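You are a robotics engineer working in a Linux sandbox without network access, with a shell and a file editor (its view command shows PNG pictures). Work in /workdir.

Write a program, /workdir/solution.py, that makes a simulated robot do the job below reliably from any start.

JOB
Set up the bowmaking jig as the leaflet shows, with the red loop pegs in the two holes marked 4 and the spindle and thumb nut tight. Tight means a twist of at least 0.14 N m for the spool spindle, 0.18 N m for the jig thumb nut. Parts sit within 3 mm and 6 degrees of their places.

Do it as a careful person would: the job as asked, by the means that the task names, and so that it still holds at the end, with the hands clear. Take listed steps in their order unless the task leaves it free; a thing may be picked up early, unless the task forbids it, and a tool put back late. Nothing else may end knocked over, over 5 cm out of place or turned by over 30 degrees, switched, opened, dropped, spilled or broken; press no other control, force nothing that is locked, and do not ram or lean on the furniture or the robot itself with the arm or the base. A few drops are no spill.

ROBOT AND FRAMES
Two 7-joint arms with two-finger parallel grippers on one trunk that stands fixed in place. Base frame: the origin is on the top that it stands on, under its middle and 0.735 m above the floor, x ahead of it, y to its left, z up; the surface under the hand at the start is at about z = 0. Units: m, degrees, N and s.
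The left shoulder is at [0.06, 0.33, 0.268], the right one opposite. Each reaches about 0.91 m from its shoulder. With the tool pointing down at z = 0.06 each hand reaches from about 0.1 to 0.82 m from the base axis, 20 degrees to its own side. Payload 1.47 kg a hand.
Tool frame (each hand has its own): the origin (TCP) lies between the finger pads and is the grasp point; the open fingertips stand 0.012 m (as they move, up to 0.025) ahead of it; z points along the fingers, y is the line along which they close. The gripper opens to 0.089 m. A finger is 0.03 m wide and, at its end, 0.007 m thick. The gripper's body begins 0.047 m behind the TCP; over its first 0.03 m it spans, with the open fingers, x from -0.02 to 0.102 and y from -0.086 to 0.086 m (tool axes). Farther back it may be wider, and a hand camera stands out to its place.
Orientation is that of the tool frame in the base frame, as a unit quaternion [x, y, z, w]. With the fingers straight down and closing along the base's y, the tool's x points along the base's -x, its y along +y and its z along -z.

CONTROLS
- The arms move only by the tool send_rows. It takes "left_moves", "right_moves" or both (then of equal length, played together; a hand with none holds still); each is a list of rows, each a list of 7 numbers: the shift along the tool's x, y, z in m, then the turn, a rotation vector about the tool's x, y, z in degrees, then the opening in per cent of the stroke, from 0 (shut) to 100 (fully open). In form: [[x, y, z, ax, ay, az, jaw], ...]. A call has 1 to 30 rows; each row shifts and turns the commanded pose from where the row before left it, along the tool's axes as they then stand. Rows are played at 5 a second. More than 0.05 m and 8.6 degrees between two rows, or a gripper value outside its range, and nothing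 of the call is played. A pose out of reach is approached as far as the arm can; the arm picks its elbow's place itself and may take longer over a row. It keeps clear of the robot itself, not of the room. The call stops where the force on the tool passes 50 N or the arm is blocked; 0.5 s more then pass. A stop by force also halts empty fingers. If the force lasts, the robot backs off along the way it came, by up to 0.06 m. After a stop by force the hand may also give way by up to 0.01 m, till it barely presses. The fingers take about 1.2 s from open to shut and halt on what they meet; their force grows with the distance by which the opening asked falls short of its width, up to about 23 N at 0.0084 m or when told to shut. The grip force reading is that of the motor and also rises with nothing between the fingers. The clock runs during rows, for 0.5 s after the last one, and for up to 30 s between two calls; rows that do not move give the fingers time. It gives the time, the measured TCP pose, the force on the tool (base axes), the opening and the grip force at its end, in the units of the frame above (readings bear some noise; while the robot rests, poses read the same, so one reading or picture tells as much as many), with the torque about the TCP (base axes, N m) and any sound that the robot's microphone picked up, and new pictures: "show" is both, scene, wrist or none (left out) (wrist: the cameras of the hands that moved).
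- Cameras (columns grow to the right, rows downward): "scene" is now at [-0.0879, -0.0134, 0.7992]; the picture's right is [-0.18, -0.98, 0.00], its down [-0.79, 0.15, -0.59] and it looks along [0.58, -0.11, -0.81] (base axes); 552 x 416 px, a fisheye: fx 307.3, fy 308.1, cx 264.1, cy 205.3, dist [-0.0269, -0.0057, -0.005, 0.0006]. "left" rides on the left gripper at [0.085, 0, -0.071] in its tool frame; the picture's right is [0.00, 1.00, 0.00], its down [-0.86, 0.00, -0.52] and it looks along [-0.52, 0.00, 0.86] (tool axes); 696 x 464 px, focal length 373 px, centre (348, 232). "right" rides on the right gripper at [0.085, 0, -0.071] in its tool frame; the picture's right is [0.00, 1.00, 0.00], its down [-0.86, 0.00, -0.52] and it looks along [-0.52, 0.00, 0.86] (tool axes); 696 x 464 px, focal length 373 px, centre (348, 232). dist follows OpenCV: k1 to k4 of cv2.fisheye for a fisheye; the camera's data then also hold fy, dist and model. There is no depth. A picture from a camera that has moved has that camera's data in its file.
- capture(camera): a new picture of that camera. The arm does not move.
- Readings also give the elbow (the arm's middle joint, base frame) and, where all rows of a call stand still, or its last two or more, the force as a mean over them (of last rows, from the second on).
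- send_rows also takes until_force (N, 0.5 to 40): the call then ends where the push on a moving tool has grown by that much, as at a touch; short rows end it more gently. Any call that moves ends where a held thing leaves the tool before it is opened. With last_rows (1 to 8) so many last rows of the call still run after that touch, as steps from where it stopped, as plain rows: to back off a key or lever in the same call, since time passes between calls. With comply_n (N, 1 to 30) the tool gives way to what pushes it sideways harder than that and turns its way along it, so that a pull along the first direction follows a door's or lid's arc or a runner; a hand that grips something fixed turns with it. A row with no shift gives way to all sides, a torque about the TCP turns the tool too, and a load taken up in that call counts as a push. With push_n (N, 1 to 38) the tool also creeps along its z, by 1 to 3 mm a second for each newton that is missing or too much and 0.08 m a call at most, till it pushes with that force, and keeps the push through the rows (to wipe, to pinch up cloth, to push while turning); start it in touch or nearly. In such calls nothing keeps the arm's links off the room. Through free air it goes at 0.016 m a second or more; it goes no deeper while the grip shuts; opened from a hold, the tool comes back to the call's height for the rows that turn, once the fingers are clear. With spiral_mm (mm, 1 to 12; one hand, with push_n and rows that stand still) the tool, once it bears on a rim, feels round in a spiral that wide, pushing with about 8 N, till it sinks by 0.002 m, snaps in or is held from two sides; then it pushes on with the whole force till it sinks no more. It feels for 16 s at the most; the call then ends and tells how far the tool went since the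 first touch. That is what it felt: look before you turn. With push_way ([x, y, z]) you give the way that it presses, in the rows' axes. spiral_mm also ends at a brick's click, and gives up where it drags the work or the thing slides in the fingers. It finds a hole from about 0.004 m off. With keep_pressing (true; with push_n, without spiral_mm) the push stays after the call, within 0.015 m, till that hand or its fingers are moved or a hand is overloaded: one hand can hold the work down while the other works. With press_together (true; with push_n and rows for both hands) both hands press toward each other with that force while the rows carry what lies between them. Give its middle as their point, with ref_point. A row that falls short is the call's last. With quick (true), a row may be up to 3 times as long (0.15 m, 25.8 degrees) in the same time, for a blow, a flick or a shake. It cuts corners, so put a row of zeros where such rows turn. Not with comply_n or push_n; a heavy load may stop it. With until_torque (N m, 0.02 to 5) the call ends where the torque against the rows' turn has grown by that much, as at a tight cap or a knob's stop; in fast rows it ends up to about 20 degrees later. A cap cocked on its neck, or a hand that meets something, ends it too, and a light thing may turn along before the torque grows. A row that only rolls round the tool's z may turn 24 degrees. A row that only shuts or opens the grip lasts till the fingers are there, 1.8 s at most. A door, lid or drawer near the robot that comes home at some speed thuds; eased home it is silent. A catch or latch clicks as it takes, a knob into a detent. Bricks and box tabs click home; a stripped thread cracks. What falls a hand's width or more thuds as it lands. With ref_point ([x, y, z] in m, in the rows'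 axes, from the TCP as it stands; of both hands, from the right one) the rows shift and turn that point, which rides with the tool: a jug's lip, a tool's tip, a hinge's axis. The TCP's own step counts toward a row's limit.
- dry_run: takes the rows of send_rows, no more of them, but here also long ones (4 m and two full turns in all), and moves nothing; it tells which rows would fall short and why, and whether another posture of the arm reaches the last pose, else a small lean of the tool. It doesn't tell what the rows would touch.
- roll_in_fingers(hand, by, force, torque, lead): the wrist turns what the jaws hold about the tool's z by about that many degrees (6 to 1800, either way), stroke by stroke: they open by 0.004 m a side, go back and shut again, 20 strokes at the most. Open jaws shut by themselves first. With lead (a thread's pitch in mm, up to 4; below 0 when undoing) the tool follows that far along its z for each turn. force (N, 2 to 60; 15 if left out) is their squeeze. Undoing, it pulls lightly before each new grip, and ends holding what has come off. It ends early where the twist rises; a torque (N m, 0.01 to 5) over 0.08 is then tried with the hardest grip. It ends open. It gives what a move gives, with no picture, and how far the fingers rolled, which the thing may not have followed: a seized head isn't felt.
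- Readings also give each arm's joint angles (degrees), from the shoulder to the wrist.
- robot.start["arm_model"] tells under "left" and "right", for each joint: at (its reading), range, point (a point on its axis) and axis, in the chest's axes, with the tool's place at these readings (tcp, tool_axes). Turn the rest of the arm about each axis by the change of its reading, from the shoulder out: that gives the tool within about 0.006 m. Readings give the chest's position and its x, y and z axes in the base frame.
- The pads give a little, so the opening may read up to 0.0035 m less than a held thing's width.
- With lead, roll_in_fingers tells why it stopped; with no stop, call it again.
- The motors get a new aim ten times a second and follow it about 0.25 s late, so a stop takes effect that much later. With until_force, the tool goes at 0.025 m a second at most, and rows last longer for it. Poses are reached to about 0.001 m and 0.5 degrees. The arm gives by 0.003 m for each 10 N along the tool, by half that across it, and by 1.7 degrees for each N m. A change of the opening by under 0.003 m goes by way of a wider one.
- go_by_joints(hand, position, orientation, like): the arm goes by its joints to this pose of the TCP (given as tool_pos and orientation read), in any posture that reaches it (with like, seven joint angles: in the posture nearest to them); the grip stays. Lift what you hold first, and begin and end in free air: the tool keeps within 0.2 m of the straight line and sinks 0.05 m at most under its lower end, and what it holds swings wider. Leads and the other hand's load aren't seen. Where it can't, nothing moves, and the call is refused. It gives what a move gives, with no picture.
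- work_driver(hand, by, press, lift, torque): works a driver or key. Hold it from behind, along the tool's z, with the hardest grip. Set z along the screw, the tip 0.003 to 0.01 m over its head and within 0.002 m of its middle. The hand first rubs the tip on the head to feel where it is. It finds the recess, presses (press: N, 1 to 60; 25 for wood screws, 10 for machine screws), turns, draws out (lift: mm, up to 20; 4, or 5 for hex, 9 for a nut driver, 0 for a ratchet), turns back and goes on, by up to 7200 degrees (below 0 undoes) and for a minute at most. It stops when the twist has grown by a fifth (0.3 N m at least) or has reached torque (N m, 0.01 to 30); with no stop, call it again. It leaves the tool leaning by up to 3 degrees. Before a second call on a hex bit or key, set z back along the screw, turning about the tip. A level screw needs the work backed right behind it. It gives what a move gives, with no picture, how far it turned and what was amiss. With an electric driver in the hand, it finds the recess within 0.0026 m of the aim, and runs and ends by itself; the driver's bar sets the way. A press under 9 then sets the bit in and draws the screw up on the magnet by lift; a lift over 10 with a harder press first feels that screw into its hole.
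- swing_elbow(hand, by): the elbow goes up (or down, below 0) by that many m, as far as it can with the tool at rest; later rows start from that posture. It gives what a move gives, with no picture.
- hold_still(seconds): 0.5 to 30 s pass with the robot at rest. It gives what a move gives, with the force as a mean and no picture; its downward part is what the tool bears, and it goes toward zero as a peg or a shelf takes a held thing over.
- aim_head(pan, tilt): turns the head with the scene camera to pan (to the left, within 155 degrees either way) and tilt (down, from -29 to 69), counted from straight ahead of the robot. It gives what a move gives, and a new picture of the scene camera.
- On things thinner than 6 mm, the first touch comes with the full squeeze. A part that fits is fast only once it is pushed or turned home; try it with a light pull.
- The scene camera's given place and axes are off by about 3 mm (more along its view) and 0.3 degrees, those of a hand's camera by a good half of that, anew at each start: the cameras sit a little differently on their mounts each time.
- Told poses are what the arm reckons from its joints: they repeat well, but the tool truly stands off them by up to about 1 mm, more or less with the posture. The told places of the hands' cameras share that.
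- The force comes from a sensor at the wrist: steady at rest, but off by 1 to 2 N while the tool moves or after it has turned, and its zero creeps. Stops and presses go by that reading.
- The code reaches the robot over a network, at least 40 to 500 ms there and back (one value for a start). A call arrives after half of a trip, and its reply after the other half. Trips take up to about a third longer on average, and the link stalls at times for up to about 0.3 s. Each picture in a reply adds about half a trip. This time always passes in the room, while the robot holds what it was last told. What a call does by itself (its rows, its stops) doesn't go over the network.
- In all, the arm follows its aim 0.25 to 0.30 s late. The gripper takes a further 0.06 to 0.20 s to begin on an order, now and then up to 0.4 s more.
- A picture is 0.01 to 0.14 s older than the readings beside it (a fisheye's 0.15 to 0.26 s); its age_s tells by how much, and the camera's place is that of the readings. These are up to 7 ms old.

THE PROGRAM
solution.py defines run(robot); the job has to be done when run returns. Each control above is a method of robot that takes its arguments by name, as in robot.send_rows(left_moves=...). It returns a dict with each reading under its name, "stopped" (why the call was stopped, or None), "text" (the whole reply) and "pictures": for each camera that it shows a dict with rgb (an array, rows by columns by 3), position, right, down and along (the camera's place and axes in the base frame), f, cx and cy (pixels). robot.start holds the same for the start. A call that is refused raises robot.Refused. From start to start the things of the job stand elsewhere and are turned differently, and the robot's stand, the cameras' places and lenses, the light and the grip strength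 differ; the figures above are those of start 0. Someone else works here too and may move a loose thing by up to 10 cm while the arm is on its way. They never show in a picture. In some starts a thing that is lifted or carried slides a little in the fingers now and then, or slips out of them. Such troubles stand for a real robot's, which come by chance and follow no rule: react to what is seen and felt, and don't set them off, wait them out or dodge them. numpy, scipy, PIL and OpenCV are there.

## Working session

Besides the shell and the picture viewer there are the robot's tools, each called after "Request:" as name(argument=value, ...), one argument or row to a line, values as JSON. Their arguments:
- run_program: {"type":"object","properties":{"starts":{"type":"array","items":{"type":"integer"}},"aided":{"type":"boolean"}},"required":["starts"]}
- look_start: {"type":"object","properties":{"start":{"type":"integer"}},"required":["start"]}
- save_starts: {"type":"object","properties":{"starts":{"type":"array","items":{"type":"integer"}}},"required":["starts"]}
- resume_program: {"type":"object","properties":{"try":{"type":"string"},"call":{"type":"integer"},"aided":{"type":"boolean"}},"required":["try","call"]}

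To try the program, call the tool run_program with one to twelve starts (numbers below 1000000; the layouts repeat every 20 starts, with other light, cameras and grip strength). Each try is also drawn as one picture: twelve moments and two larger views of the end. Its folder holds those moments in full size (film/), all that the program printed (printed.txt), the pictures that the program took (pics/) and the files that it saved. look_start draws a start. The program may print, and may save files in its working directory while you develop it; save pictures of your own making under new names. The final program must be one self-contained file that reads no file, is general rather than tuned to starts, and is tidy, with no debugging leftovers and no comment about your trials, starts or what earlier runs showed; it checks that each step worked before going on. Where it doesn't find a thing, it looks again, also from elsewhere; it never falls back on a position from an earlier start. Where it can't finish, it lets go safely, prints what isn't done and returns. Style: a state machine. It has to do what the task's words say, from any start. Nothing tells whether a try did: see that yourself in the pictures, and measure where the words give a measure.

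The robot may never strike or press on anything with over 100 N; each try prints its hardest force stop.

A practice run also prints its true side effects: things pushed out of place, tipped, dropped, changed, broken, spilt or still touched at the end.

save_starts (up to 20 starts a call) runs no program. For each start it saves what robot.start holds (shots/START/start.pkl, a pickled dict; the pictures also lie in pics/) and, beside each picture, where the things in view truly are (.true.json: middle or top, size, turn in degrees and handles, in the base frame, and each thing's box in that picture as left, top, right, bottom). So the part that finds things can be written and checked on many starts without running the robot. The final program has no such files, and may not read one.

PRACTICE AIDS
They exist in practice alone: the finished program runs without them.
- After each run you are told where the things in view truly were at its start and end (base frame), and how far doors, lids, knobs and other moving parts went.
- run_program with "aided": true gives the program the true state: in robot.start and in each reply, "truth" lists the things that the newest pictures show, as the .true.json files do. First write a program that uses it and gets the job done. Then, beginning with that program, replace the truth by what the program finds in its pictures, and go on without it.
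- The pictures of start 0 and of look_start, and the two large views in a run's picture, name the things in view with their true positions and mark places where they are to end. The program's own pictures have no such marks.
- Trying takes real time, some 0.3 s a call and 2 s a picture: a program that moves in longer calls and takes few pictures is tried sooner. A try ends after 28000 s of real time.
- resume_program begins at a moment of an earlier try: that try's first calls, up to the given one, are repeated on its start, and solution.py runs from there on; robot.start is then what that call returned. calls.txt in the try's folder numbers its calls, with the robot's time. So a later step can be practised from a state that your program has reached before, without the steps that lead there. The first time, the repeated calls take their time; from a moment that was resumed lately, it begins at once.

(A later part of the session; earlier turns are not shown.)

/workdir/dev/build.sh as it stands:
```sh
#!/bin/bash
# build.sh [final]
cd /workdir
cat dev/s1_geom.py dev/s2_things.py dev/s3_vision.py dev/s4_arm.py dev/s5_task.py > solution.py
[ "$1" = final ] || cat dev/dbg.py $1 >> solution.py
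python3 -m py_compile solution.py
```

```bash
cd /workdir && cat dev/s5_task.py
```

```text
# ---------------------------------------------------------------- planning

FINGER_ROOM = 0.014  # how much wider than a part the fingers open round it
PROBE_OFFSET = 0.01  # how far beside its hole a part first touches down, to learn its height in the fingers


@dataclass
class Plan:
    """How a part is to be moved: to its seat, or first to a place from which it can be gripped better."""

    arm: Arm
    pose: np.ndarray  # of the part, where it is
    grasp: np.ndarray  # of the tool
    target: np.ndarray  # of the part, where it goes
    rotation: np.ndarray  # of the tool there
    to_seat: bool


def tool_for(held, rotation, target):
    """The tool pose, turned about as `rotation`, that gives a held part the foot and the axis of `target`."""
    rotation = swing(rotation @ held[:3, 2], target[:3, 2]) @ rotation
    return frame(target[:3, 3] - rotation @ held[:3, 3], rotation)


def viewpoints(arm, point, relief, away, lowest=0.0):
    """Tool poses from which the camera sees the point from this far away, the handiest first."""
    views = []
    for yaw, lean in product(range(0, 360, 20), (0, -15, 15)):
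        camera = frame(np.zeros(3), tool_rotation(yaw, lean)) @ CAMERA
        pose = frame(point - away * camera[:3, 2] - camera[:3, 3], tool_rotation(yaw, lean))
        if pose[2, 3] >= lowest and relief.gap(pose, hand_points(STROKE)) > 0.02:
            views.append((arm.effort(pose) + abs(lean) / 5 + 20 * blocked(relief, pose, point), pose))
    return (pose for _, pose in sorted(views, key=lambda view: view[0]) if arm.can_reach(pose))


def blocked(relief, tool, point):
    """Whether something stands between the camera and the point."""
    way = to_outer(tool, CAMERA[:3, 3]) - point
    return relief.gap(frame(point), np.arange(0.03, np.linalg.norm(way), 0.003)[:, None] * unit(way)) < 0


def grasps(part, pose):
    """Ways to take the part between the pads, as (cost, lean against its axis, part pose, tool pose)."""
    depth = fingertip(part.width) - min(0.013, part.grip - 0.002)
    for end in (pose, part.reversed(pose))[:1 + part.reversible]:
        axis, upright = end[:3, 2], tilt(end) < 4
        for yaw, lean in product(range(0, 360, 15), range(-135, 136, 15) if tilt(end) > 60 else range(-45, 46, 15)):
            rotation = swing(UP, axis) @ tool_rotation(yaw + (0 if upright else heading(axis)), lean)
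            if tilt(end) > 120 or rotation[2, 2] > -0.5 or abs(rotation[2, 1]) > 0.2:
                continue
            depths = np.arange(depth, fingertip(part.width) - 0.002, 0.003)
            for aside, deep in product((0, 0.006, -0.006, 0.011, -0.011), depths):
                tcp = to_outer(end, UP * part.grip) - rotation @ [aside, 0, deep]
                cost = abs(lean) / 3 + 800 * abs(aside) + 800 * (deep - depth) + 40 * abs(rotation[2, 1])
                yield cost + tilt(frame(tcp, -rotation)) / 10, lean, end, frame(tcp, rotation)


class Planner:
    """Chooses the arm, the grasp and the way of placing for one part."""

    def __init__(self, bench, step, pose, shunned):
        self.bench, self.step, self.part, self.pose, self.shunned = bench, step, step.part, pose, shunned
        self.tight, self.roomy = (bench.relief(margin, without=pose) for margin in (0.002, 0.007))
        self.points = hand_points(self.part.width, min(STROKE, self.part.width + FINGER_ROOM))
        self.spots = bench.free_spots()

    def usable(self, arm, tool, gap):
        tried = any(arm is other and distance(tool, bad) < 0.02 and np.linalg.norm(step_between(tool, bad)[3:]) < 25
                    for other, bad in self.shunned)
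        return (not tried and self.tight.gap(tool, self.points) > gap
                and arm.can_reach(tool, shifted(tool, 0.07 * UP)))

    def first_usable(self, arm, held, options):
        """Of (cost, target, tool rotation), the cheapest that the arm can manage, or None."""
        tools = [(cost, target, tool_for(held, rotation, target)) for cost, target, rotation in options]
        for _, target, tool in sorted(tools, key=lambda option: option[0] + arm.effort(option[2]))[:30]:
            if self.usable(arm, tool, 0.0005):
                return target, tool[:3, :3]
        return None

    def at_seat(self, arm, held, lean):
        """The camera should look across the jig, so as to see its holes, and past what already stands there."""
        seat, options = self.step.pose(arm.jig), []
        entry = self.step.pose(arm.jig, self.step.entry + 0.002)
        for yaw in range(-180, 180, 15):
            rotation = tool_rotation(heading(arm.jig[:3, 0]) + yaw, lean)
            hidden = blocked(self.tight, tool_for(held, rotation, entry), entry[:3, 3])
            options.append((8 * abs(direction(yaw)[1]) + 20 * hidden, seat, rotation))
        return self.first_usable(arm, held, options)

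    def on_board(self, arm, held, lean):
        """Upright at a free spot if the grasp allows; else on its side, with its top toward the arm."""
        def remoteness(spot):
            return np.linalg.norm(spot - self.pose[:3, 3]) + 3 * abs(arm.polar(frame(spot))[1] - 0.42)

        options = []
        for spot in sorted(self.spots, key=remoteness)[:24:4]:
            for yaw in range(0, 360, 30):
                if abs(lean) <= 60:
                    options.append((10 * remoteness(spot), frame(spot), tool_rotation(yaw, lean)))
                else:
                    lying = frame(np.zeros(3), turn(UP * yaw) @ turn([0, self.part.lying, 0]))
                    target = shifted(lying, spot - self.part.middle(lying) * [1, 1, 0] - UP * self.part.lowest(lying))
                    outward = direction(yaw) @ unit(spot - arm.pivots[0])
                    options.append((10 * remoteness(spot) + 10 * outward, target,
                                    lying[:3, :3] @ tool_rotation(0 if lean < 0 else 180, lean)))
        return self.first_usable(arm, held, options)

    def plan(self, arms):
        options = []
        for (cost, lean, end, tool), arm in product(grasps(self.part, self.pose), arms):
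            square = lean == 0 and tilt(end) < 4 and abs(to_inner(tool, end[:3, 3])[0]) < 0.001
            to_seat = square or (bool(self.part.sunk) and abs(lean) <= 60)
            cost += arm.effort(tool) + (0 if to_seat else 30 if abs(lean) <= 60 else 80)
            if self.tight.gap(tool, self.points[::9]) > 0.001:
                cost += 6 * (self.roomy.gap(tool, self.points[::9]) < 0.001)
                options.append((cost + to_seat * 20 * arm.polar(self.step.pose(arm.jig))[1], arm, lean, end, tool, to_seat))
        hopeless = set()
        for _, arm, lean, end, tool, to_seat in sorted(options, key=lambda option: option[0]):
            held = np.linalg.inv(tool) @ end
            pick, place = (arm, *tool[:3, :3].round(3).flat), (arm, lean, *held[:3, 3].round(3))
            if pick in hopeless or place in hopeless or self.tight.gap(tool, self.points) < 0.001:
                continue
            if not self.usable(arm, tool, 0.001):
                hopeless.add(pick)
            elif placing := (self.at_seat if to_seat else self.on_board)(arm, held, lean):
                return Plan(arm, end, tool, *placing, to_seat)
            else:
                hopeless.add(place)
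        return None


# ---------------------------------------------------------------- the job

SURVEY_SPOTS = ((0.46, 0.27), (0.28, 0.27), (0.36, 0.08))  # for the left hand; mirrored for the right
SEARCH_OFFSETS = [np.zeros(3)] * 2 + [0.001 * direction(60 * k) for k in range(6)] + \
    [0.002 * direction(30 * k) for k in range(12)]
MOST_SETBACKS = 8  # in one step


class State(Enum):
    FIND_JIG = auto()
    SURVEY = auto()
    CHOOSE = auto()
    LOCATE = auto()
    PICK = auto()
    SET_DOWN = auto()
    INSERT = auto()
    SCREW = auto()
    TIGHTEN = auto()
    CHECK = auto()
    INSPECT = auto()
    RECOVER = auto()
    FINISH = auto()
    END = auto()


class Job:
    """The state machine. Each state has a method of its name, which returns the next state."""

    def __init__(self, robot):
        self.robot = robot
        self.arms = [Arm(robot, "right"), Arm(robot, "left")]
        self.arm = self.arms[0]  # the one at work; the other is parked
        self.bench = self.plan = None
        self.shunned = []  # tool poses that gave trouble in this step
        self.heading_for = None
        self.setbacks = self.sweeps = 0

    @property
    def step(self):
        return next((step for step in STEPS if step not in self.bench.done), None)

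    def run(self):
        state = State.FIND_JIG
        while state is not State.END:
            try:
                state = getattr(self, state.name.lower())()
            except (Trouble, self.robot.Refused) as trouble:
                print(f"{state.name}: {trouble}")
                self.setbacks += 1
                state = State.RECOVER if self.setbacks <= MOST_SETBACKS else State.FINISH

    # -- looking

    def use(self, arm):
        for other in self.arms:
            if other is not arm:
                other.park()
        self.arm = arm

    def sweep(self):
        """Pictures of the whole table from both hands; each further sweep looks from other sides."""
        yaw = (0, 60, -60)[self.sweeps % 3]
        self.sweeps += 1
        pictures = []
        for arm in sorted(self.arms, key=lambda arm: arm is not self.arm):
            self.use(arm)
            arm.set_opening(STROKE)
            for x, y in SURVEY_SPOTS:
                pose = frame([x, arm.sign * y, 0.32], tool_rotation(arm.sign * yaw, 15))
                if arm.can_reach(pose):
                    arm.fly(pose)
                    pictures.append(arm.look())
        return pictures

    def calibrate(self, arm, jig):
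        """See the jig from three sides, which tells both its place and how the camera sits on the hand."""
        self.use(arm)
        bearing, pictures = arm.polar(jig)[0], []
        arm.fly(frame([*jig[:2, 3], FLIGHT_HEIGHT], tool_rotation(bearing - 120)))
        for twist, height in ((-120, 0.18), (0, 0.2), (120, 0.18)):
            goal = frame([*jig[:2, 3], height], tool_rotation(bearing + twist))
            arm.move(*arm.route(goal, 0.0))
            pictures.append(arm.look())
        arm.jig, clarity = fit_jig(pictures, jig, [], [0.004, 0.004, 0.0005, 0.1, 0.1, 1.5], 8,
                                   np.array([0.002, 0.002, 0.003, 0.2, 0.2, 0.2]))
        if clarity < 0.35:
            raise Trouble("the jig is not where it was seen")
        arm.mount = pictures[0].mount

    def follow_jig(self, picture, covered=()):
        """Update the jig's place from the holes in a picture taken over it."""
        covered = [step.spot for step in self.bench.done] + list(covered)
        jig, clarity = fit_jig([picture], self.arm.jig, covered, [0.002, 0.002, 0, 0, 0, 0.4], 6)
        if clarity < 0.3:
            raise Trouble("the jig's holes are not where they were")
        self.arm.jig = self.bench.jig = jig

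    def view(self, point, away, unlike=None):
        """Look at a point with the empty hand; with `unlike`, from another side than that picture."""
        arm, relief = self.arm, self.bench.relief(0.012)
        for pose in viewpoints(arm, point, relief, away):
            side = heading(to_outer(pose, CAMERA[:3, 3]) - point)
            if unlike is None and arm.can_reach(at_least(pose, FLIGHT_HEIGHT)):
                arm.fly(at_least(pose, FLIGHT_HEIGHT))
            elif unlike is None or abs(wrap(side - heading(unlike.eye - point))) < 70:
                continue
            arm.travel(pose, relief)
            return arm.look(self.bench.board)
        raise Trouble("there is no place to look from")

    def watch_load(self, along):
        """Measure how the part sits in the fingers; `along` is how unsure its height there is."""
        arm, picture = self.arm, self.arm.look(self.bench.board)
        pose = arm.pose @ arm.held
        starts = [shifted(pose, -UP * slide) for slide in np.arange(0, 4 * along, 0.004)]
        fits = [fit_part(arm.load, start, [picture], [0.0015, 0.0003, along, 0.3, 2, 0], 0.002) for start in starts]
        seen, clarity = max(fits, key=lambda fit: fit[1] - 5 * distance(fit[0], pose))
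        if clarity > 0.2:
            arm.held = np.linalg.inv(arm.pose) @ seen
        return picture

    def seen_height(self, step, picture):
        """How far over its seat the picture shows the step's part, or None if it isn't on its spot."""
        seat = step.pose(self.arm.jig)
        starts = [shifted(seat, UP * rise) for rise in (0.0, 0.005, 0.01)]
        pose, quality = best_fit(step.part, starts, [picture], [0.0004, 0.0004, 0.003, 0.5, 0.5, 0], 0.002)
        return pose[2, 3] - seat[2, 3] if quality > 0.2 and np.linalg.norm((pose - seat)[:2, 3]) < 0.002 else None

    # -- states

    def find_jig(self):
        pictures = self.sweep()
        jig = find_jig(pictures)
        if jig is None:
            raise Trouble("the jig is not in sight")
        for arm in self.arms[::-1]:
            self.calibrate(arm, jig)
        self.bench = Bench(self.arm.jig)
        return State.SURVEY

    def survey(self):
        self.sweeps -= self.setbacks == 0
        pictures = self.sweep()
        for picture in pictures:
            picture.balance(self.bench.board)
        for part in self.bench.loose:
            if self.bench.missing(part):
                self.bench.note(part, self.bench.search(part, pictures))
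        return State.CHOOSE

    def choose(self):
        if self.step is None:
            return State.INSPECT
        poses = self.bench.loose[self.step.part]
        if not poses:
            raise Trouble(f"no {self.step.part.name} is in sight")
        for pose in sorted(poses, key=lambda pose: (tilt(pose) < 15, distance(pose, self.step.pose(self.bench.jig)))):
            if plan := Planner(self.bench, self.step, pose, self.shunned).plan(self.arms):
                self.plan, self.sighting = plan, pose
                self.use(plan.arm)
                return State.LOCATE
        raise Trouble(f"the {self.step.part.name} cannot be gripped where it is")

    def locate(self):
        """Look at the part closely from two sides; it may have been moved since it was seen."""
        arm, part, bench = self.arm, self.step.part, self.bench
        arm.set_opening(STROKE)
        point = part.middle(self.sighting)
        pictures = [self.view(point, 0.3)]
        if seen := bench.search(part, pictures, near=point):
            point = min(map(part.middle, seen), key=lambda middle: np.linalg.norm(middle - point))
        pictures.append(self.view(point, 0.23, unlike=pictures[0]))
        seen = sorted(bench.search(part, pictures, near=point), key=lambda pose: np.linalg.norm(part.middle(pose) - point))
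        bench.forget(part, self.sighting)
        if not seen:
            raise Trouble(f"the {part.name} is not where it was seen")
        bench.note(part, seen)
        self.sighting, self.pictures = seen[0], pictures
        self.plan = Planner(bench, self.step, self.sighting, self.shunned).plan([arm])
        if self.plan is None:
            self.setbacks += 1
            return State.CHOOSE if self.setbacks <= MOST_SETBACKS else State.FINISH
        return State.PICK

    def pick(self):
        arm, part, plan = self.arm, self.step.part, self.plan
        relief = self.bench.relief(0.012)
        opening = min(STROKE, part.width + FINGER_ROOM)
        above = shifted(plan.grasp, UP * max(0.02, 0.014 - relief.gap(plan.grasp, hand_points(opening, STROKE))))
        self.heading_for = plan.grasp
        arm.travel(above, relief)
        arm.rehearse(plan.grasp)
        picture = arm.look(self.bench.board)
        loose = 3 * (tilt(plan.pose) > 0.5)
        pose, _ = fit_part(part, plan.pose, self.pictures + [picture], [0.001, 0.001, 0.001, loose, loose, 0], 0.002)
        if colour_match(part, pose, [picture]) < 0.4 * colour_match(part, pose, self.pictures):
            self.heading_for = None
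            raise Trouble(f"the {part.name} has been moved")
        grip = UP * part.grip
        grasp = shifted(plan.grasp, to_outer(pose, grip) - to_outer(plan.pose, grip))
        grasp = shifted(grasp, UP * max(0.0, plan.grasp[2, 3] - 0.001 - grasp[2, 3]))
        arm.set_opening(opening)
        if arm.feel_to(shifted(grasp, 0.006 * UP), force=5):
            raise Trouble("the fingers met something on the way down")
        arm.settle(shifted(grasp, 0.006 * UP))
        if arm.feel_to(grasp, stride=0.002):
            arm.move(shifted(arm.pose, 0.001 * UP))
        held = np.linalg.inv(arm.pose) @ pose
        arm.set_opening(0.0)
        if abs(arm.width - part.width) > 0.0035:
            raise Trouble(f"the fingers did not close on the {part.name}")
        axis = unit(held[:3, 2] * [1, 0, 1])
        foot = to_outer(held, grip) * [1, 0, 1] - part.grip * axis
        arm.load, arm.held = part, frame(foot, turn([0, np.degrees(np.arctan2(axis[0], axis[2])), 0]))
        self.bench.forget(part, self.sighting)
        if arm.feel_to(shifted(arm.pose, UP * (part.sunk + 0.015)), force=10):
            raise Trouble(f"the {part.name} is stuck")
        return State.INSERT if plan.to_seat else State.SET_DOWN

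    def set_down(self):
        arm, part, plan = self.arm, self.step.part, self.plan
        self.heading_for = tool_for(arm.held, plan.rotation, plan.target)
        arm.travel(shifted(self.heading_for, 0.02 * UP), self.bench.relief(0.012))
        self.watch_load(0.003)
        tool = tool_for(arm.held, plan.rotation, plan.target)
        if not (arm.feel_to(shifted(tool, 0.005 * UP)) or arm.feel_to(shifted(tool, -0.008 * UP), stride=0.0015)):
            raise Trouble("the board was not felt")
        arm.let_go()
        arm.move(shifted(arm.pose, 0.06 * UP), stride=0.015)
        self.bench.note(part, [plan.target])
        self.heading_for = None
        self.setbacks += 1
        return State.CHOOSE if self.setbacks <= MOST_SETBACKS else State.FINISH

    def insert(self):
        """Touch down beside the hole, measure part and jig in one picture, then try the hole and round it."""
        arm, step, rotation = self.arm, self.step, self.plan.rotation

        def tool(height, offset):
            return tool_for(arm.held, rotation, shifted(step.pose(arm.jig, height), offset))

        aside = PROBE_OFFSET * rotation[:, 1]
        self.heading_for = tool(step.seat, 0.0)
        arm.travel(tool(step.entry + 0.025, aside), self.bench.relief(0.012))
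        self.follow_jig(self.watch_load(0.003), [step.spot])
        arm.rehearse(tool(step.seat, 0.0))
        if not (arm.feel_to(tool(step.entry + 0.005, aside), stride=0.002, force=3)
                or arm.feel_to(tool(step.entry - 0.008, aside), stride=0.001, force=3)):
            raise Trouble("the part touched nothing beside its hole")
        rest = step.seat + step.thread
        for attempt, offset in enumerate(SEARCH_OFFSETS):
            if attempt == 0:
                foot = arm.pose @ arm.held
                arm.held = np.linalg.inv(arm.pose) @ shifted(foot, UP * (step.pose(arm.jig, step.entry) - foot)[2, 3])
            arm.move(at_least(arm.pose, tool(step.entry + 0.003, offset)[2, 3]), stride=0.01)
            if attempt < 2:
                arm.move(tool(step.entry + 0.003, aside), stride=0.01)
                self.follow_jig(self.watch_load(0.0002), [step.spot])
            arm.move(tool(step.entry + 0.003, offset), stride=0.005)
            arm.settle(tool(step.entry + 0.002, offset))
            arm.feel_to(tool(rest - 0.003, offset), stride=0.0012, force=3.5)
            height = to_inner(arm.jig, (arm.pose @ arm.held)[:3, 3])[2]
            if height < rest + 0.0015:
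                break
        else:
            raise Trouble("the part does not go in")
        self.heading_for = None
        if step.thread:
            return State.SCREW
        arm.let_go()
        return State.CHECK

    def screw(self):
        """Run the part down its thread till it resists."""
        arm = self.arm
        arm.load = arm.held = None
        rolled = 0.0
        while rolled < 360 * (self.step.thread * 1000 / THREAD_PITCH_MM + 3):
            arm.reply = self.robot.roll_in_fingers(hand=arm.side, by=1080, lead=THREAD_PITCH_MM, torque=0.1, force=15)
            arm.opening = arm.width
            rolled += max(90.0, float(arm.reply.get("fingers rolled", 0)))
            if "stopped:" in arm.reply["text"]:
                return State.TIGHTEN
        raise Trouble("the thread does not take")

    def tighten(self):
        """Grip the part by its widest rim and turn it on by small steps, reading the twist at rest."""
        arm, step = self.arm, self.step
        width = 2 * step.part.radius
        arm.set_opening(width + 0.012)
        seat = step.pose(arm.jig)
        grip = frame(seat[:3, 3] + UP * max(0.003 + fingertip(width), step.part.length - 0.044), arm.pose[:3, :3])
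        for _ in range(3):
            grip = frame(grip[:3, 3], tool_rotation(arm.polar(grip)[0] + 45))
            arm.move(*arm.route(at_least(grip, arm.pose[2, 3]), 0.0))
            if arm.feel_to(grip, stride=0.003):
                arm.move(shifted(arm.pose, 0.001 * UP))
            slack = arm.read("torque")[2]
            arm.set_opening(0.0)
            twist = 0.0
            for _ in range(25):
                arm.move(arm.pose @ from_step([0, 0, 0, 0, 0, 4 if twist > 0.05 else 8]))
                twist = max(twist, slack - arm.read("torque")[2])
                if twist > step.twist + 0.055:
                    break
            arm.let_go()
            if twist > step.twist + 0.025:
                print(f"The {step.part.name} took a twist of {twist:.2f} N m.")
                return State.CHECK
        raise Trouble(f"the {step.part.name} does not get tight")

    def check(self):
        """Draw the hand up and see that the part sits on its seat."""
        arm, step = self.arm, self.step
        seat = step.pose(arm.jig)
        self.bench.note(step.part, [seat])
        arm.move(at_least(arm.pose, seat[2, 3] + step.part.length + 0.05), stride=0.015)
        arm.set_opening(STROKE)
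        picture = self.view(step.part.middle(seat), 0.25)
        self.bench.forget(step.part, seat)
        self.follow_jig(picture, [step.spot])
        rise = self.seen_height(step, picture)
        if rise is None or abs(rise) > 0.0025:
            raise Trouble(f"the {step.part.name} is not on its seat")
        self.bench.done.append(step)
        self.shunned, self.setbacks = [], 0
        print(f"Done: {step.name}.")
        return State.CHOOSE

    def inspect(self):
        return State.FINISH

    def recover(self):
        """Free the hand, draw it up, and look over the table afresh."""
        arm = self.arm
        if self.heading_for is not None:
            self.shunned.append((arm, self.heading_for))
            self.heading_for = None
        self.release()
        return State.SURVEY if self.bench else State.FIND_JIG

    def release(self):
        arm = self.arm
        if arm.load:
            arm.feel_to(shifted(arm.pose, -UP * arm.pose[2, 3]), stride=0.003)
        arm.let_go()
        arm.move(at_least(arm.pose, FLIGHT_HEIGHT), stride=0.02)

    def finish(self):
        for clear in (self.release, self.arm.park):
            try:
                clear()
            except (Trouble, self.robot.Refused) as trouble:
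                print(f"FINISH: {trouble}")
        undone = [step.name for step in STEPS if not self.bench or step not in self.bench.done]
        print("Not done: " + "; ".join(undone) + "." if undone else "The jig is set up.")
        return State.END


def run(robot):
    Job(robot).run()
```

```bash
cd /workdir && cat dev/dbg.py dev/lib.py dev/t/plan.py; ls runs dev dev/t
```

```text
# ---- development wrapper (not part of the final program)
import pickle, time
np.set_printoptions(suppress=True, linewidth=200)
_LOG = open('log.txt', 'w') if __name__ != 'solution_check' else None
_KIND = {'tall dowel': DOWEL, 'loop peg': PEG, 'spool spindle': SPINDLE, 'wide ribbon spool': SPOOL, 'tension washer': WASHER, 'jig thumb nut': NUT}
_S = dict(n=0, truth=None, t=0, calls=0, job=None)
def log(*a): print(f"[{_S['t']:.0f}s c{_S['calls']}]", *a, file=_LOG, flush=True)
_print = print
def print(*a, **k):
    if 'file' not in k: log('PRINT', *a)
    if 'file' in k or not str(a[0]).startswith('Done'): _print(*[x[:160] if isinstance(x, str) and 'file' not in k else x for x in a], **k)
class _Robot:
    def __init__(s, r): s.r = r; s.start = r.start; s.Refused = r.Refused
    def __getattr__(s, n):
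        def f(**k):
            rep = getattr(s.r, n)(**k); _S['calls'] += 1; _S['t'] = rep.get('time', _S['t'])
            if n == 'capture': _S['truth'] = rep.get('truth'); _S['data'] = rep['pictures'][k['camera']]
            if n == 'roll_in_fingers': log('  roll', [l for l in rep['text'].split('\n') if l.startswith(('fingers', 'stopped', 'strokes'))], rep[k['hand'] + '_tool_pos'])
            for sd in ('left',):
                if sd + '_elbow' in rep and rep[sd + '_elbow'][1] > 0.455 and _S['calls'] > 3: log('  ELBOW', rep[sd + '_elbow'], rep[sd + '_joint angles'])
            if 'sound' in rep.get('text', ''): log('  SOUND', [l for l in rep['text'].split('\n') if 'sound' in l])
            return rep
        return f
def _true(part, near):
    ts = [t for t in _S['truth'] or [] if _KIND.get(t['name']) is part]
    if not ts: return ''
    t = min(ts, key=lambda t: np.linalg.norm(t['centre'] - near)); return f"est-true {((near - t['centre']) * 1000).round(1)} tilt {t['tilt']}"
def _wrap(cls, name, after):
    f = getattr(cls, name)
    def g(self, *a, **k):
        t = time.process_time(); r = f(self, *a, **k); after(self, a, k, r, time.process_time() - t); return r
    setattr(cls, name, g)
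def _look(arm, a, k, r, dt):
    _S['n'] += 1; j = _S['job']
    pickle.dump(dict(_S['data'], truth=_S['truth'], tool=arm.pose, width=arm.width, side=arm.side, mount=arm.mount, jig=arm.jig, held=arm.held,
                     board=j.bench and j.bench.board), open(f"p{_S['n']:03}.pkl", 'wb'))
    log(f"  look p{_S['n']:03}", arm.side, arm.pose[:3, 3].round(3), 'J', arm.read('joint angles').round(0).astype(int))
_wrap(Arm, 'look', _look)
_wrap(Arm, 'feel_to', lambda arm, a, k, r, dt: r and log('  touch', ((arm.pose[:3, 3] - a[0][:3, 3]) * 1000).round(1), 'z', arm.pose[2, 3].round(4), 'foot', arm.load and to_inner(arm.jig, (arm.pose @ arm.held)[:3, 3]).round(4), 'F', arm.read('wrist_force')))
_wrap(Bench, 'search', lambda b, a, k, r, dt: log('  search', a[0].name, [f"{a[0].middle(p).round(3)} t{tilt(p):.0f} {_true(a[0], a[0].middle(p))}" for p in r], f'{dt:.1f}s'))
_wrap(Planner, 'plan', lambda s, a, k, r, dt: log('  plan', r and (r.arm.side, f'yaw {tool_yaw(r.grasp):.0f} tilt {180 - tilt(r.grasp):.0f}', 'grip', (to_inner(r.grasp, to_outer(r.pose, UP * s.part.grip)) * 1000).round().tolist(), r.to_seat, r.target[:3, 3].round(3).tolist(), f'yaw {tool_yaw(frame(UP, r.rotation)):.0f} tilt {180 - tilt(frame(UP, r.rotation)):.0f}'), f'{dt:.1f}s'))
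_wrap(Job, 'watch_load', lambda j, a, k, r, dt: log('  held', (j.arm.held[:3, 3] * 1000).round(1), f'pitch {np.degrees(np.arctan2(j.arm.held[0, 2], -j.arm.held[2, 2])):.1f}', _true(j.arm.load, j.arm.load.middle(j.arm.pose @ j.arm.held))))
_wrap(Job, 'follow_jig', lambda j, a, k, r, dt: log('  jig', (j.arm.jig[:3, 3] * 1000).round(1), round(heading(j.arm.jig[:, 0]), 2)))
_wrap(Job, 'seen_height', lambda j, a, k, r, dt: log('  rise', r and round(r * 1000, 1), _true(a[0].part, a[0].part.middle(a[0].pose(j.arm.jig)))))
_wrap(Job, 'calibrate', lambda j, a, k, r, dt: log('  cal', a[0].side, (a[0].jig[:3, 3] * 1000).round(1), (a[0].mount[:3, 3] * 1000).round(1)))
for _s in State:
    if _s is not State.END:
        def _mk(f, s):
            def g(self):
                log(s.name)
                pickle.dump(dict(state=s.name, calls=_S['calls']), open('last.pk', 'wb'))
                return f(self)
            return g
        setattr(Job, _s.name.lower(), _mk(getattr(Job, _s.name.lower()), _s))
_fp, _fj, _bf = fit_part, fit_jig, find_parts
def fit_jig(*a, **k):
    r = _fj(*a, **k); log(f'  jigfit {r[1]:.2f}'); return r
def find_parts(*a, **k):
    r = _bf(*a, **k); log('  found', a[0].name, [(round(float(q), 2), a[0].middle(p).round(2).tolist()) for p, q in r]); return r
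def run(robot):
    _S['job'] = Job(_Robot(robot)); _S['job'].run()
import sys,pickle,glob,os,time
sys.path.insert(0,'/workdir/dev')
exec(''.join(open('/workdir/dev/'+f).read() for f in ('s1_geom.py','s2_things.py','s3_vision.py','s4_arm.py','s5_task.py')),globals())
np.set_printoptions(suppress=True,linewidth=200)
RUNS=sorted(glob.glob('/workdir/runs/01[01]_start*'))
def raw(f): return pickle.load(open(f,'rb'))
def pic(f,mount=None):
    d=raw(f); p=Picture(d,np.eye(4) if mount is None else mount,d['width']); p.d=d; p.name=f; return p
def truejig(r):
    t=[t for f in glob.glob(r+'/survey*.pkl') for t in raw(f)['truth'] if t['name']=='bowmaking jig'][0]
    return np.array([t['centre'][0],t['centre'][1]+0.04,0.036])
def mounts(): return pickle.load(open('/workdir/dev/mounts.pk','rb'))
def draw(p,sets=(),c=None,s=None,out=400,mask=True,label=''):
    """crop of size s around pixel c with outline point sets drawn"""
    h,w=p.rgb.shape[:2]
    if c is None: c=(w/2,h/2); k=out/w; size=(out,int(h*k))
    else: k=out/s; size=(out,out)
    M=np.array([[k,0,size[0]/2-c[0]*k],[0,k,size[1]/2-c[1]*k]])
    im=255*(np.clip(p.rgb,0,255)/255)**0.75
    if mask: im=im+(1-p.clear)[...,None]*np.array([0,0,60.])
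    im=np.clip(cv2.warpAffine(im.astype(np.float32),M,size,flags=cv2.INTER_CUBIC),0,255).astype(np.uint8)
    for pts,col in zip(sets,[(0,255,255),(255,0,255),(255,255,0),(0,255,0),(255,0,0),(255,255,255)]*9):
        for u in p.project(pts)@M[:,:2].T+M[:,2]:
            if np.abs(u).max()<1e4: cv2.circle(im,(int(u[0]*8),int(u[1]*8)),6,col,-1,cv2.LINE_AA,3)
    cv2.putText(im,label,(2,12),0,0.42,(255,255,255),1)
    return im
def sheet(ims,cols,f='/tmp/m.png'):
    h=max(i.shape[0] for i in ims); ims=[np.pad(i,((0,h-i.shape[0]),(0,0),(0,0))) for i in ims]
    ims=ims+[ims[0]*0]*(-len(ims)%cols)
    cv2.imwrite(f,np.vstack([np.hstack(ims[i:i+cols]) for i in range(0,len(ims),cols)])[...,::-1])
KIND={'tall dowel':DOWEL,'loop peg':PEG,'spool spindle':SPINDLE,'wide ribbon spool':SPOOL,'tension washer':WASHER,'jig thumb nut':NUT}
def allpics(pat='*'):
    M=mounts()
    for r in RUNS:
        for f in sorted(glob.glob(r+f'/{pat}.pkl')):
            if 'scene' in f or 'tmp' in f: continue
            p=pic(f,M[r,raw(f)['side']]); p.jig=M[r]; p.short=f.split('start')[-1][:-4]; yield p
sys=__import__('sys'); sys.path.insert(0,'/workdir/dev')
from lib import *
import json
class R: pass
for s in map(int,sys.argv[1:]):
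    r=R(); r.start=raw(f'/workdir/shots/{s}/start.pkl')
    T={(t['name'],tuple(t['centre'])):t for f in glob.glob(f'/workdir/shots/{s}/pics/*.true.json') for t in json.load(open(f))['things']}.values()
    j=[t for t in T if t['name']=='bowmaking jig'][0]['centre']; jig=frame([j[0],j[1]+.04,JIG_TOP])
    arms=[Arm(r,'right'),Arm(r,'left')]; b=Bench(jig)
    for a in arms: a.jig=jig
    for t in T:
        if t['name'] in KIND:
            P=KIND[t['name']]; b.note(P,[P.placed(np.array(t['centre']),turn([0,-t['tilt'],0]))])
    out=[]
    for st in STEPS:
        if not b.loose[st.part]: out.append('?'); b.done.append(st); continue
        pose=min(b.loose[st.part],key=lambda p:distance(p,st.pose(jig))); t0=time.time()
        p=Planner(b,st,pose,[]).plan(arms)
        if p is None: out.append(f'{st.part.name} NONE {pose[:3,3].round(2)} {time.time()-t0:.0f}s')
        else:
            g=(to_inner(p.grasp,to_outer(p.pose,UP*st.part.grip))*1000).round().astype(int)
            v=next(viewpoints(p.arm,st.part.middle(pose),b.relief(0.012),0.3),None)
            out.append(f"{st.part.name[:4]} {p.arm.side[0]} {tool_yaw(p.grasp):.0f}/{180-tilt(p.grasp):.0f} g{g[0]},{g[2]}>"+('' if p.to_seat else f'TABLE{p.target[:2,3].round(2)}t{tilt(p.target):.0f} ')+f"{tool_yaw(frame(UP,p.rotation)):.0f}/{180-tilt(frame(UP,p.rotation)):.0f}"+(f' {time.time()-t0:.0f}s' if time.time()-t0>4 else '')+(' NOVIEW' if v is None else ''))
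        b.forget(st.part,pose); b.done.append(st)
    print(s,' | '.join(out),flush=True)
dev:
arm0.py
base.py
build.sh
d1.py
dbg.py
e1.py
e2.py
e3.py
e4.py
e5.py
e6.py
lib.py
mont.py
mounts.pk
s1_geom.py
s2_things.py
s3_vision.py
s4_arm.py
s5_task.py
t
ut.py

dev/t:
plan.py
t1.py
t2.py
t3.py
t4.py
t5.py

runs:
002_start6
003_start0
004_start0
005_start0
006_start0
007_start0
008_start0
009_start10
009_start11
009_start13
009_start16
009_start25
009_start4
009_start42
009_start6
010_start10
011_start11
011_start16
011_start25
011_start4
011_start42
011_start6
011_start68
```

```bash
cd /workdir && dev/build.sh && echo ok
```

```text
ok
```

Request:
run_program(
  starts=[0,1],
  aided=true,
)

```text
start 0: the program ran to its end; ended at 1249 s after 696 calls; force stops 0; side effects: none; picture: runs/012_start0/film.png
truly, at the start (base frame, m): tall dowel middle [0.481, 0.31, 0.072], turned -90.0 degrees; tall dowel middle [0.481, 0.25, 0.072], turned -90.0 degrees; loop peg middle [0.311, 0.18, 0.047], turned -90.0 degrees; loop peg middle [0.311, 0.12, 0.047], turned -90.0 degrees; wide ribbon spool middle [0.293, -0.16, 0.03], turned -1.0 degrees; tension washer middle [0.514, -0.234, 0.014], turned -163.0 degrees; spool spindle middle [0.516, -0.331, 0.047], turned 6.0 degrees; jig thumb nut middle [0.426, -0.345, 0.015], turned 78.0 degrees; bowmaking jig middle [0.43, -0.01, 0.027], turned -90.0 degrees; jig project board middle [0.498, -0.01, 0.015], turned -90.0 degrees; leaflet middle [0.684, -0.01, 0.142], turned -90.0 degrees
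truly, at the end (base frame, m): tall dowel middle [0.438, 0.029, 0.078], turned 90.0 degrees; tall dowel middle [0.421, 0.03, 0.078], turned -77.0 degrees; loop peg middle [0.43, 0.132, 0.053], turned -59.0 degrees; loop peg middle [0.429, -0.072, 0.053], turned -150.0 degrees; wide ribbon spool middle [0.293, -0.16, 0.03], turned -1.0 degrees; tension washer middle [0.514, -0.234, 0.014], turned -163.0 degrees; spool spindle middle [0.428, -0.155, 0.074], turned 6.0 degrees; jig thumb nut middle [0.426, -0.345, 0.015], turned 78.0 degrees; thin jute mesh roll middle [0.638, 0.57, 0.031], turned 0.0 degrees
TIGHTEN: the spindle does not get tight
CHOOSE: the spindle cannot be gripped where it is
CHOOSE: the spindle cannot be gripped where it is
PICK: the spindle is stuck
CHOOSE: the spindle cannot be gripped where it is
Not done: spindle tight on the stud; spool on the spindle; washer on the spool; thumb nut tight on the spindle.

start 1: the program ran to its end; ended at 1750 s after 852 calls; force stops 0; side effects: none; picture: runs/012_start1/film.png
truly, at the start (base frame, m): tall dowel middle [0.43, 0.26, 0.072], turned -90.0 degrees; tall dowel middle [0.43, 0.2, 0.072], turned -90.0 degrees; loop peg middle [0.26, 0.13, 0.047], turned -90.0 degrees; loop peg middle [0.26, 0.07, 0.047], turned -90.0 degrees; wide ribbon spool middle [0.32, -0.438, 0.03], turned 85.0 degrees; tension washer middle [0.173, -0.292, 0.014], turned 25.0 degrees; spool spindle middle [0.504, -0.048, 0.047], turned -169.0 degrees; jig thumb nut middle [0.265, -0.281, 0.015], turned 61.0 degrees; bowmaking jig middle [0.38, -0.06, 0.027], turned -90.0 degrees; leaflet middle [0.634, -0.06, 0.142], turned -90.0 degrees; jig project board middle [0.448, -0.06, 0.015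], turned -90.0 degrees
truly, at the end (base frame, m): tall dowel middle [0.386, -0.02, 0.078], turned -78.0 degrees; tall dowel middle [0.368, -0.02, 0.078], turned -151.0 degrees; loop peg middle [0.38, 0.082, 0.053], turned -57.0 degrees; loop peg middle [0.373, -0.121, 0.053], turned -151.0 degrees; wide ribbon spool middle [0.32, -0.438, 0.03], turned 84.0 degrees; tension washer middle [0.173, -0.292, 0.014], turned 25.0 degrees; spool spindle middle [0.371, -0.205, 0.074], turned -17.0 degrees; jig thumb nut middle [0.265, -0.281, 0.015], turned 61.0 degrees; thin jute mesh roll middle [0.588, 0.52, 0.031], turned 0.0 degrees
CHOOSE: the dowel cannot be gripped where it is
PICK: the dowel has been moved
TIGHTEN: the spindle does not get tight
PICK: the spindle is stuck
PICK: the spindle is stuck
PICK: the spindle is stuck
PICK: the spindle is stuck
CHOOSE: the spindle cannot be gripped where it is
PICK: the spindle is stuck
Not done: spindle tight on the stud; spool on the spindle; washer on the spool; thumb nut tight on the spindle.
```

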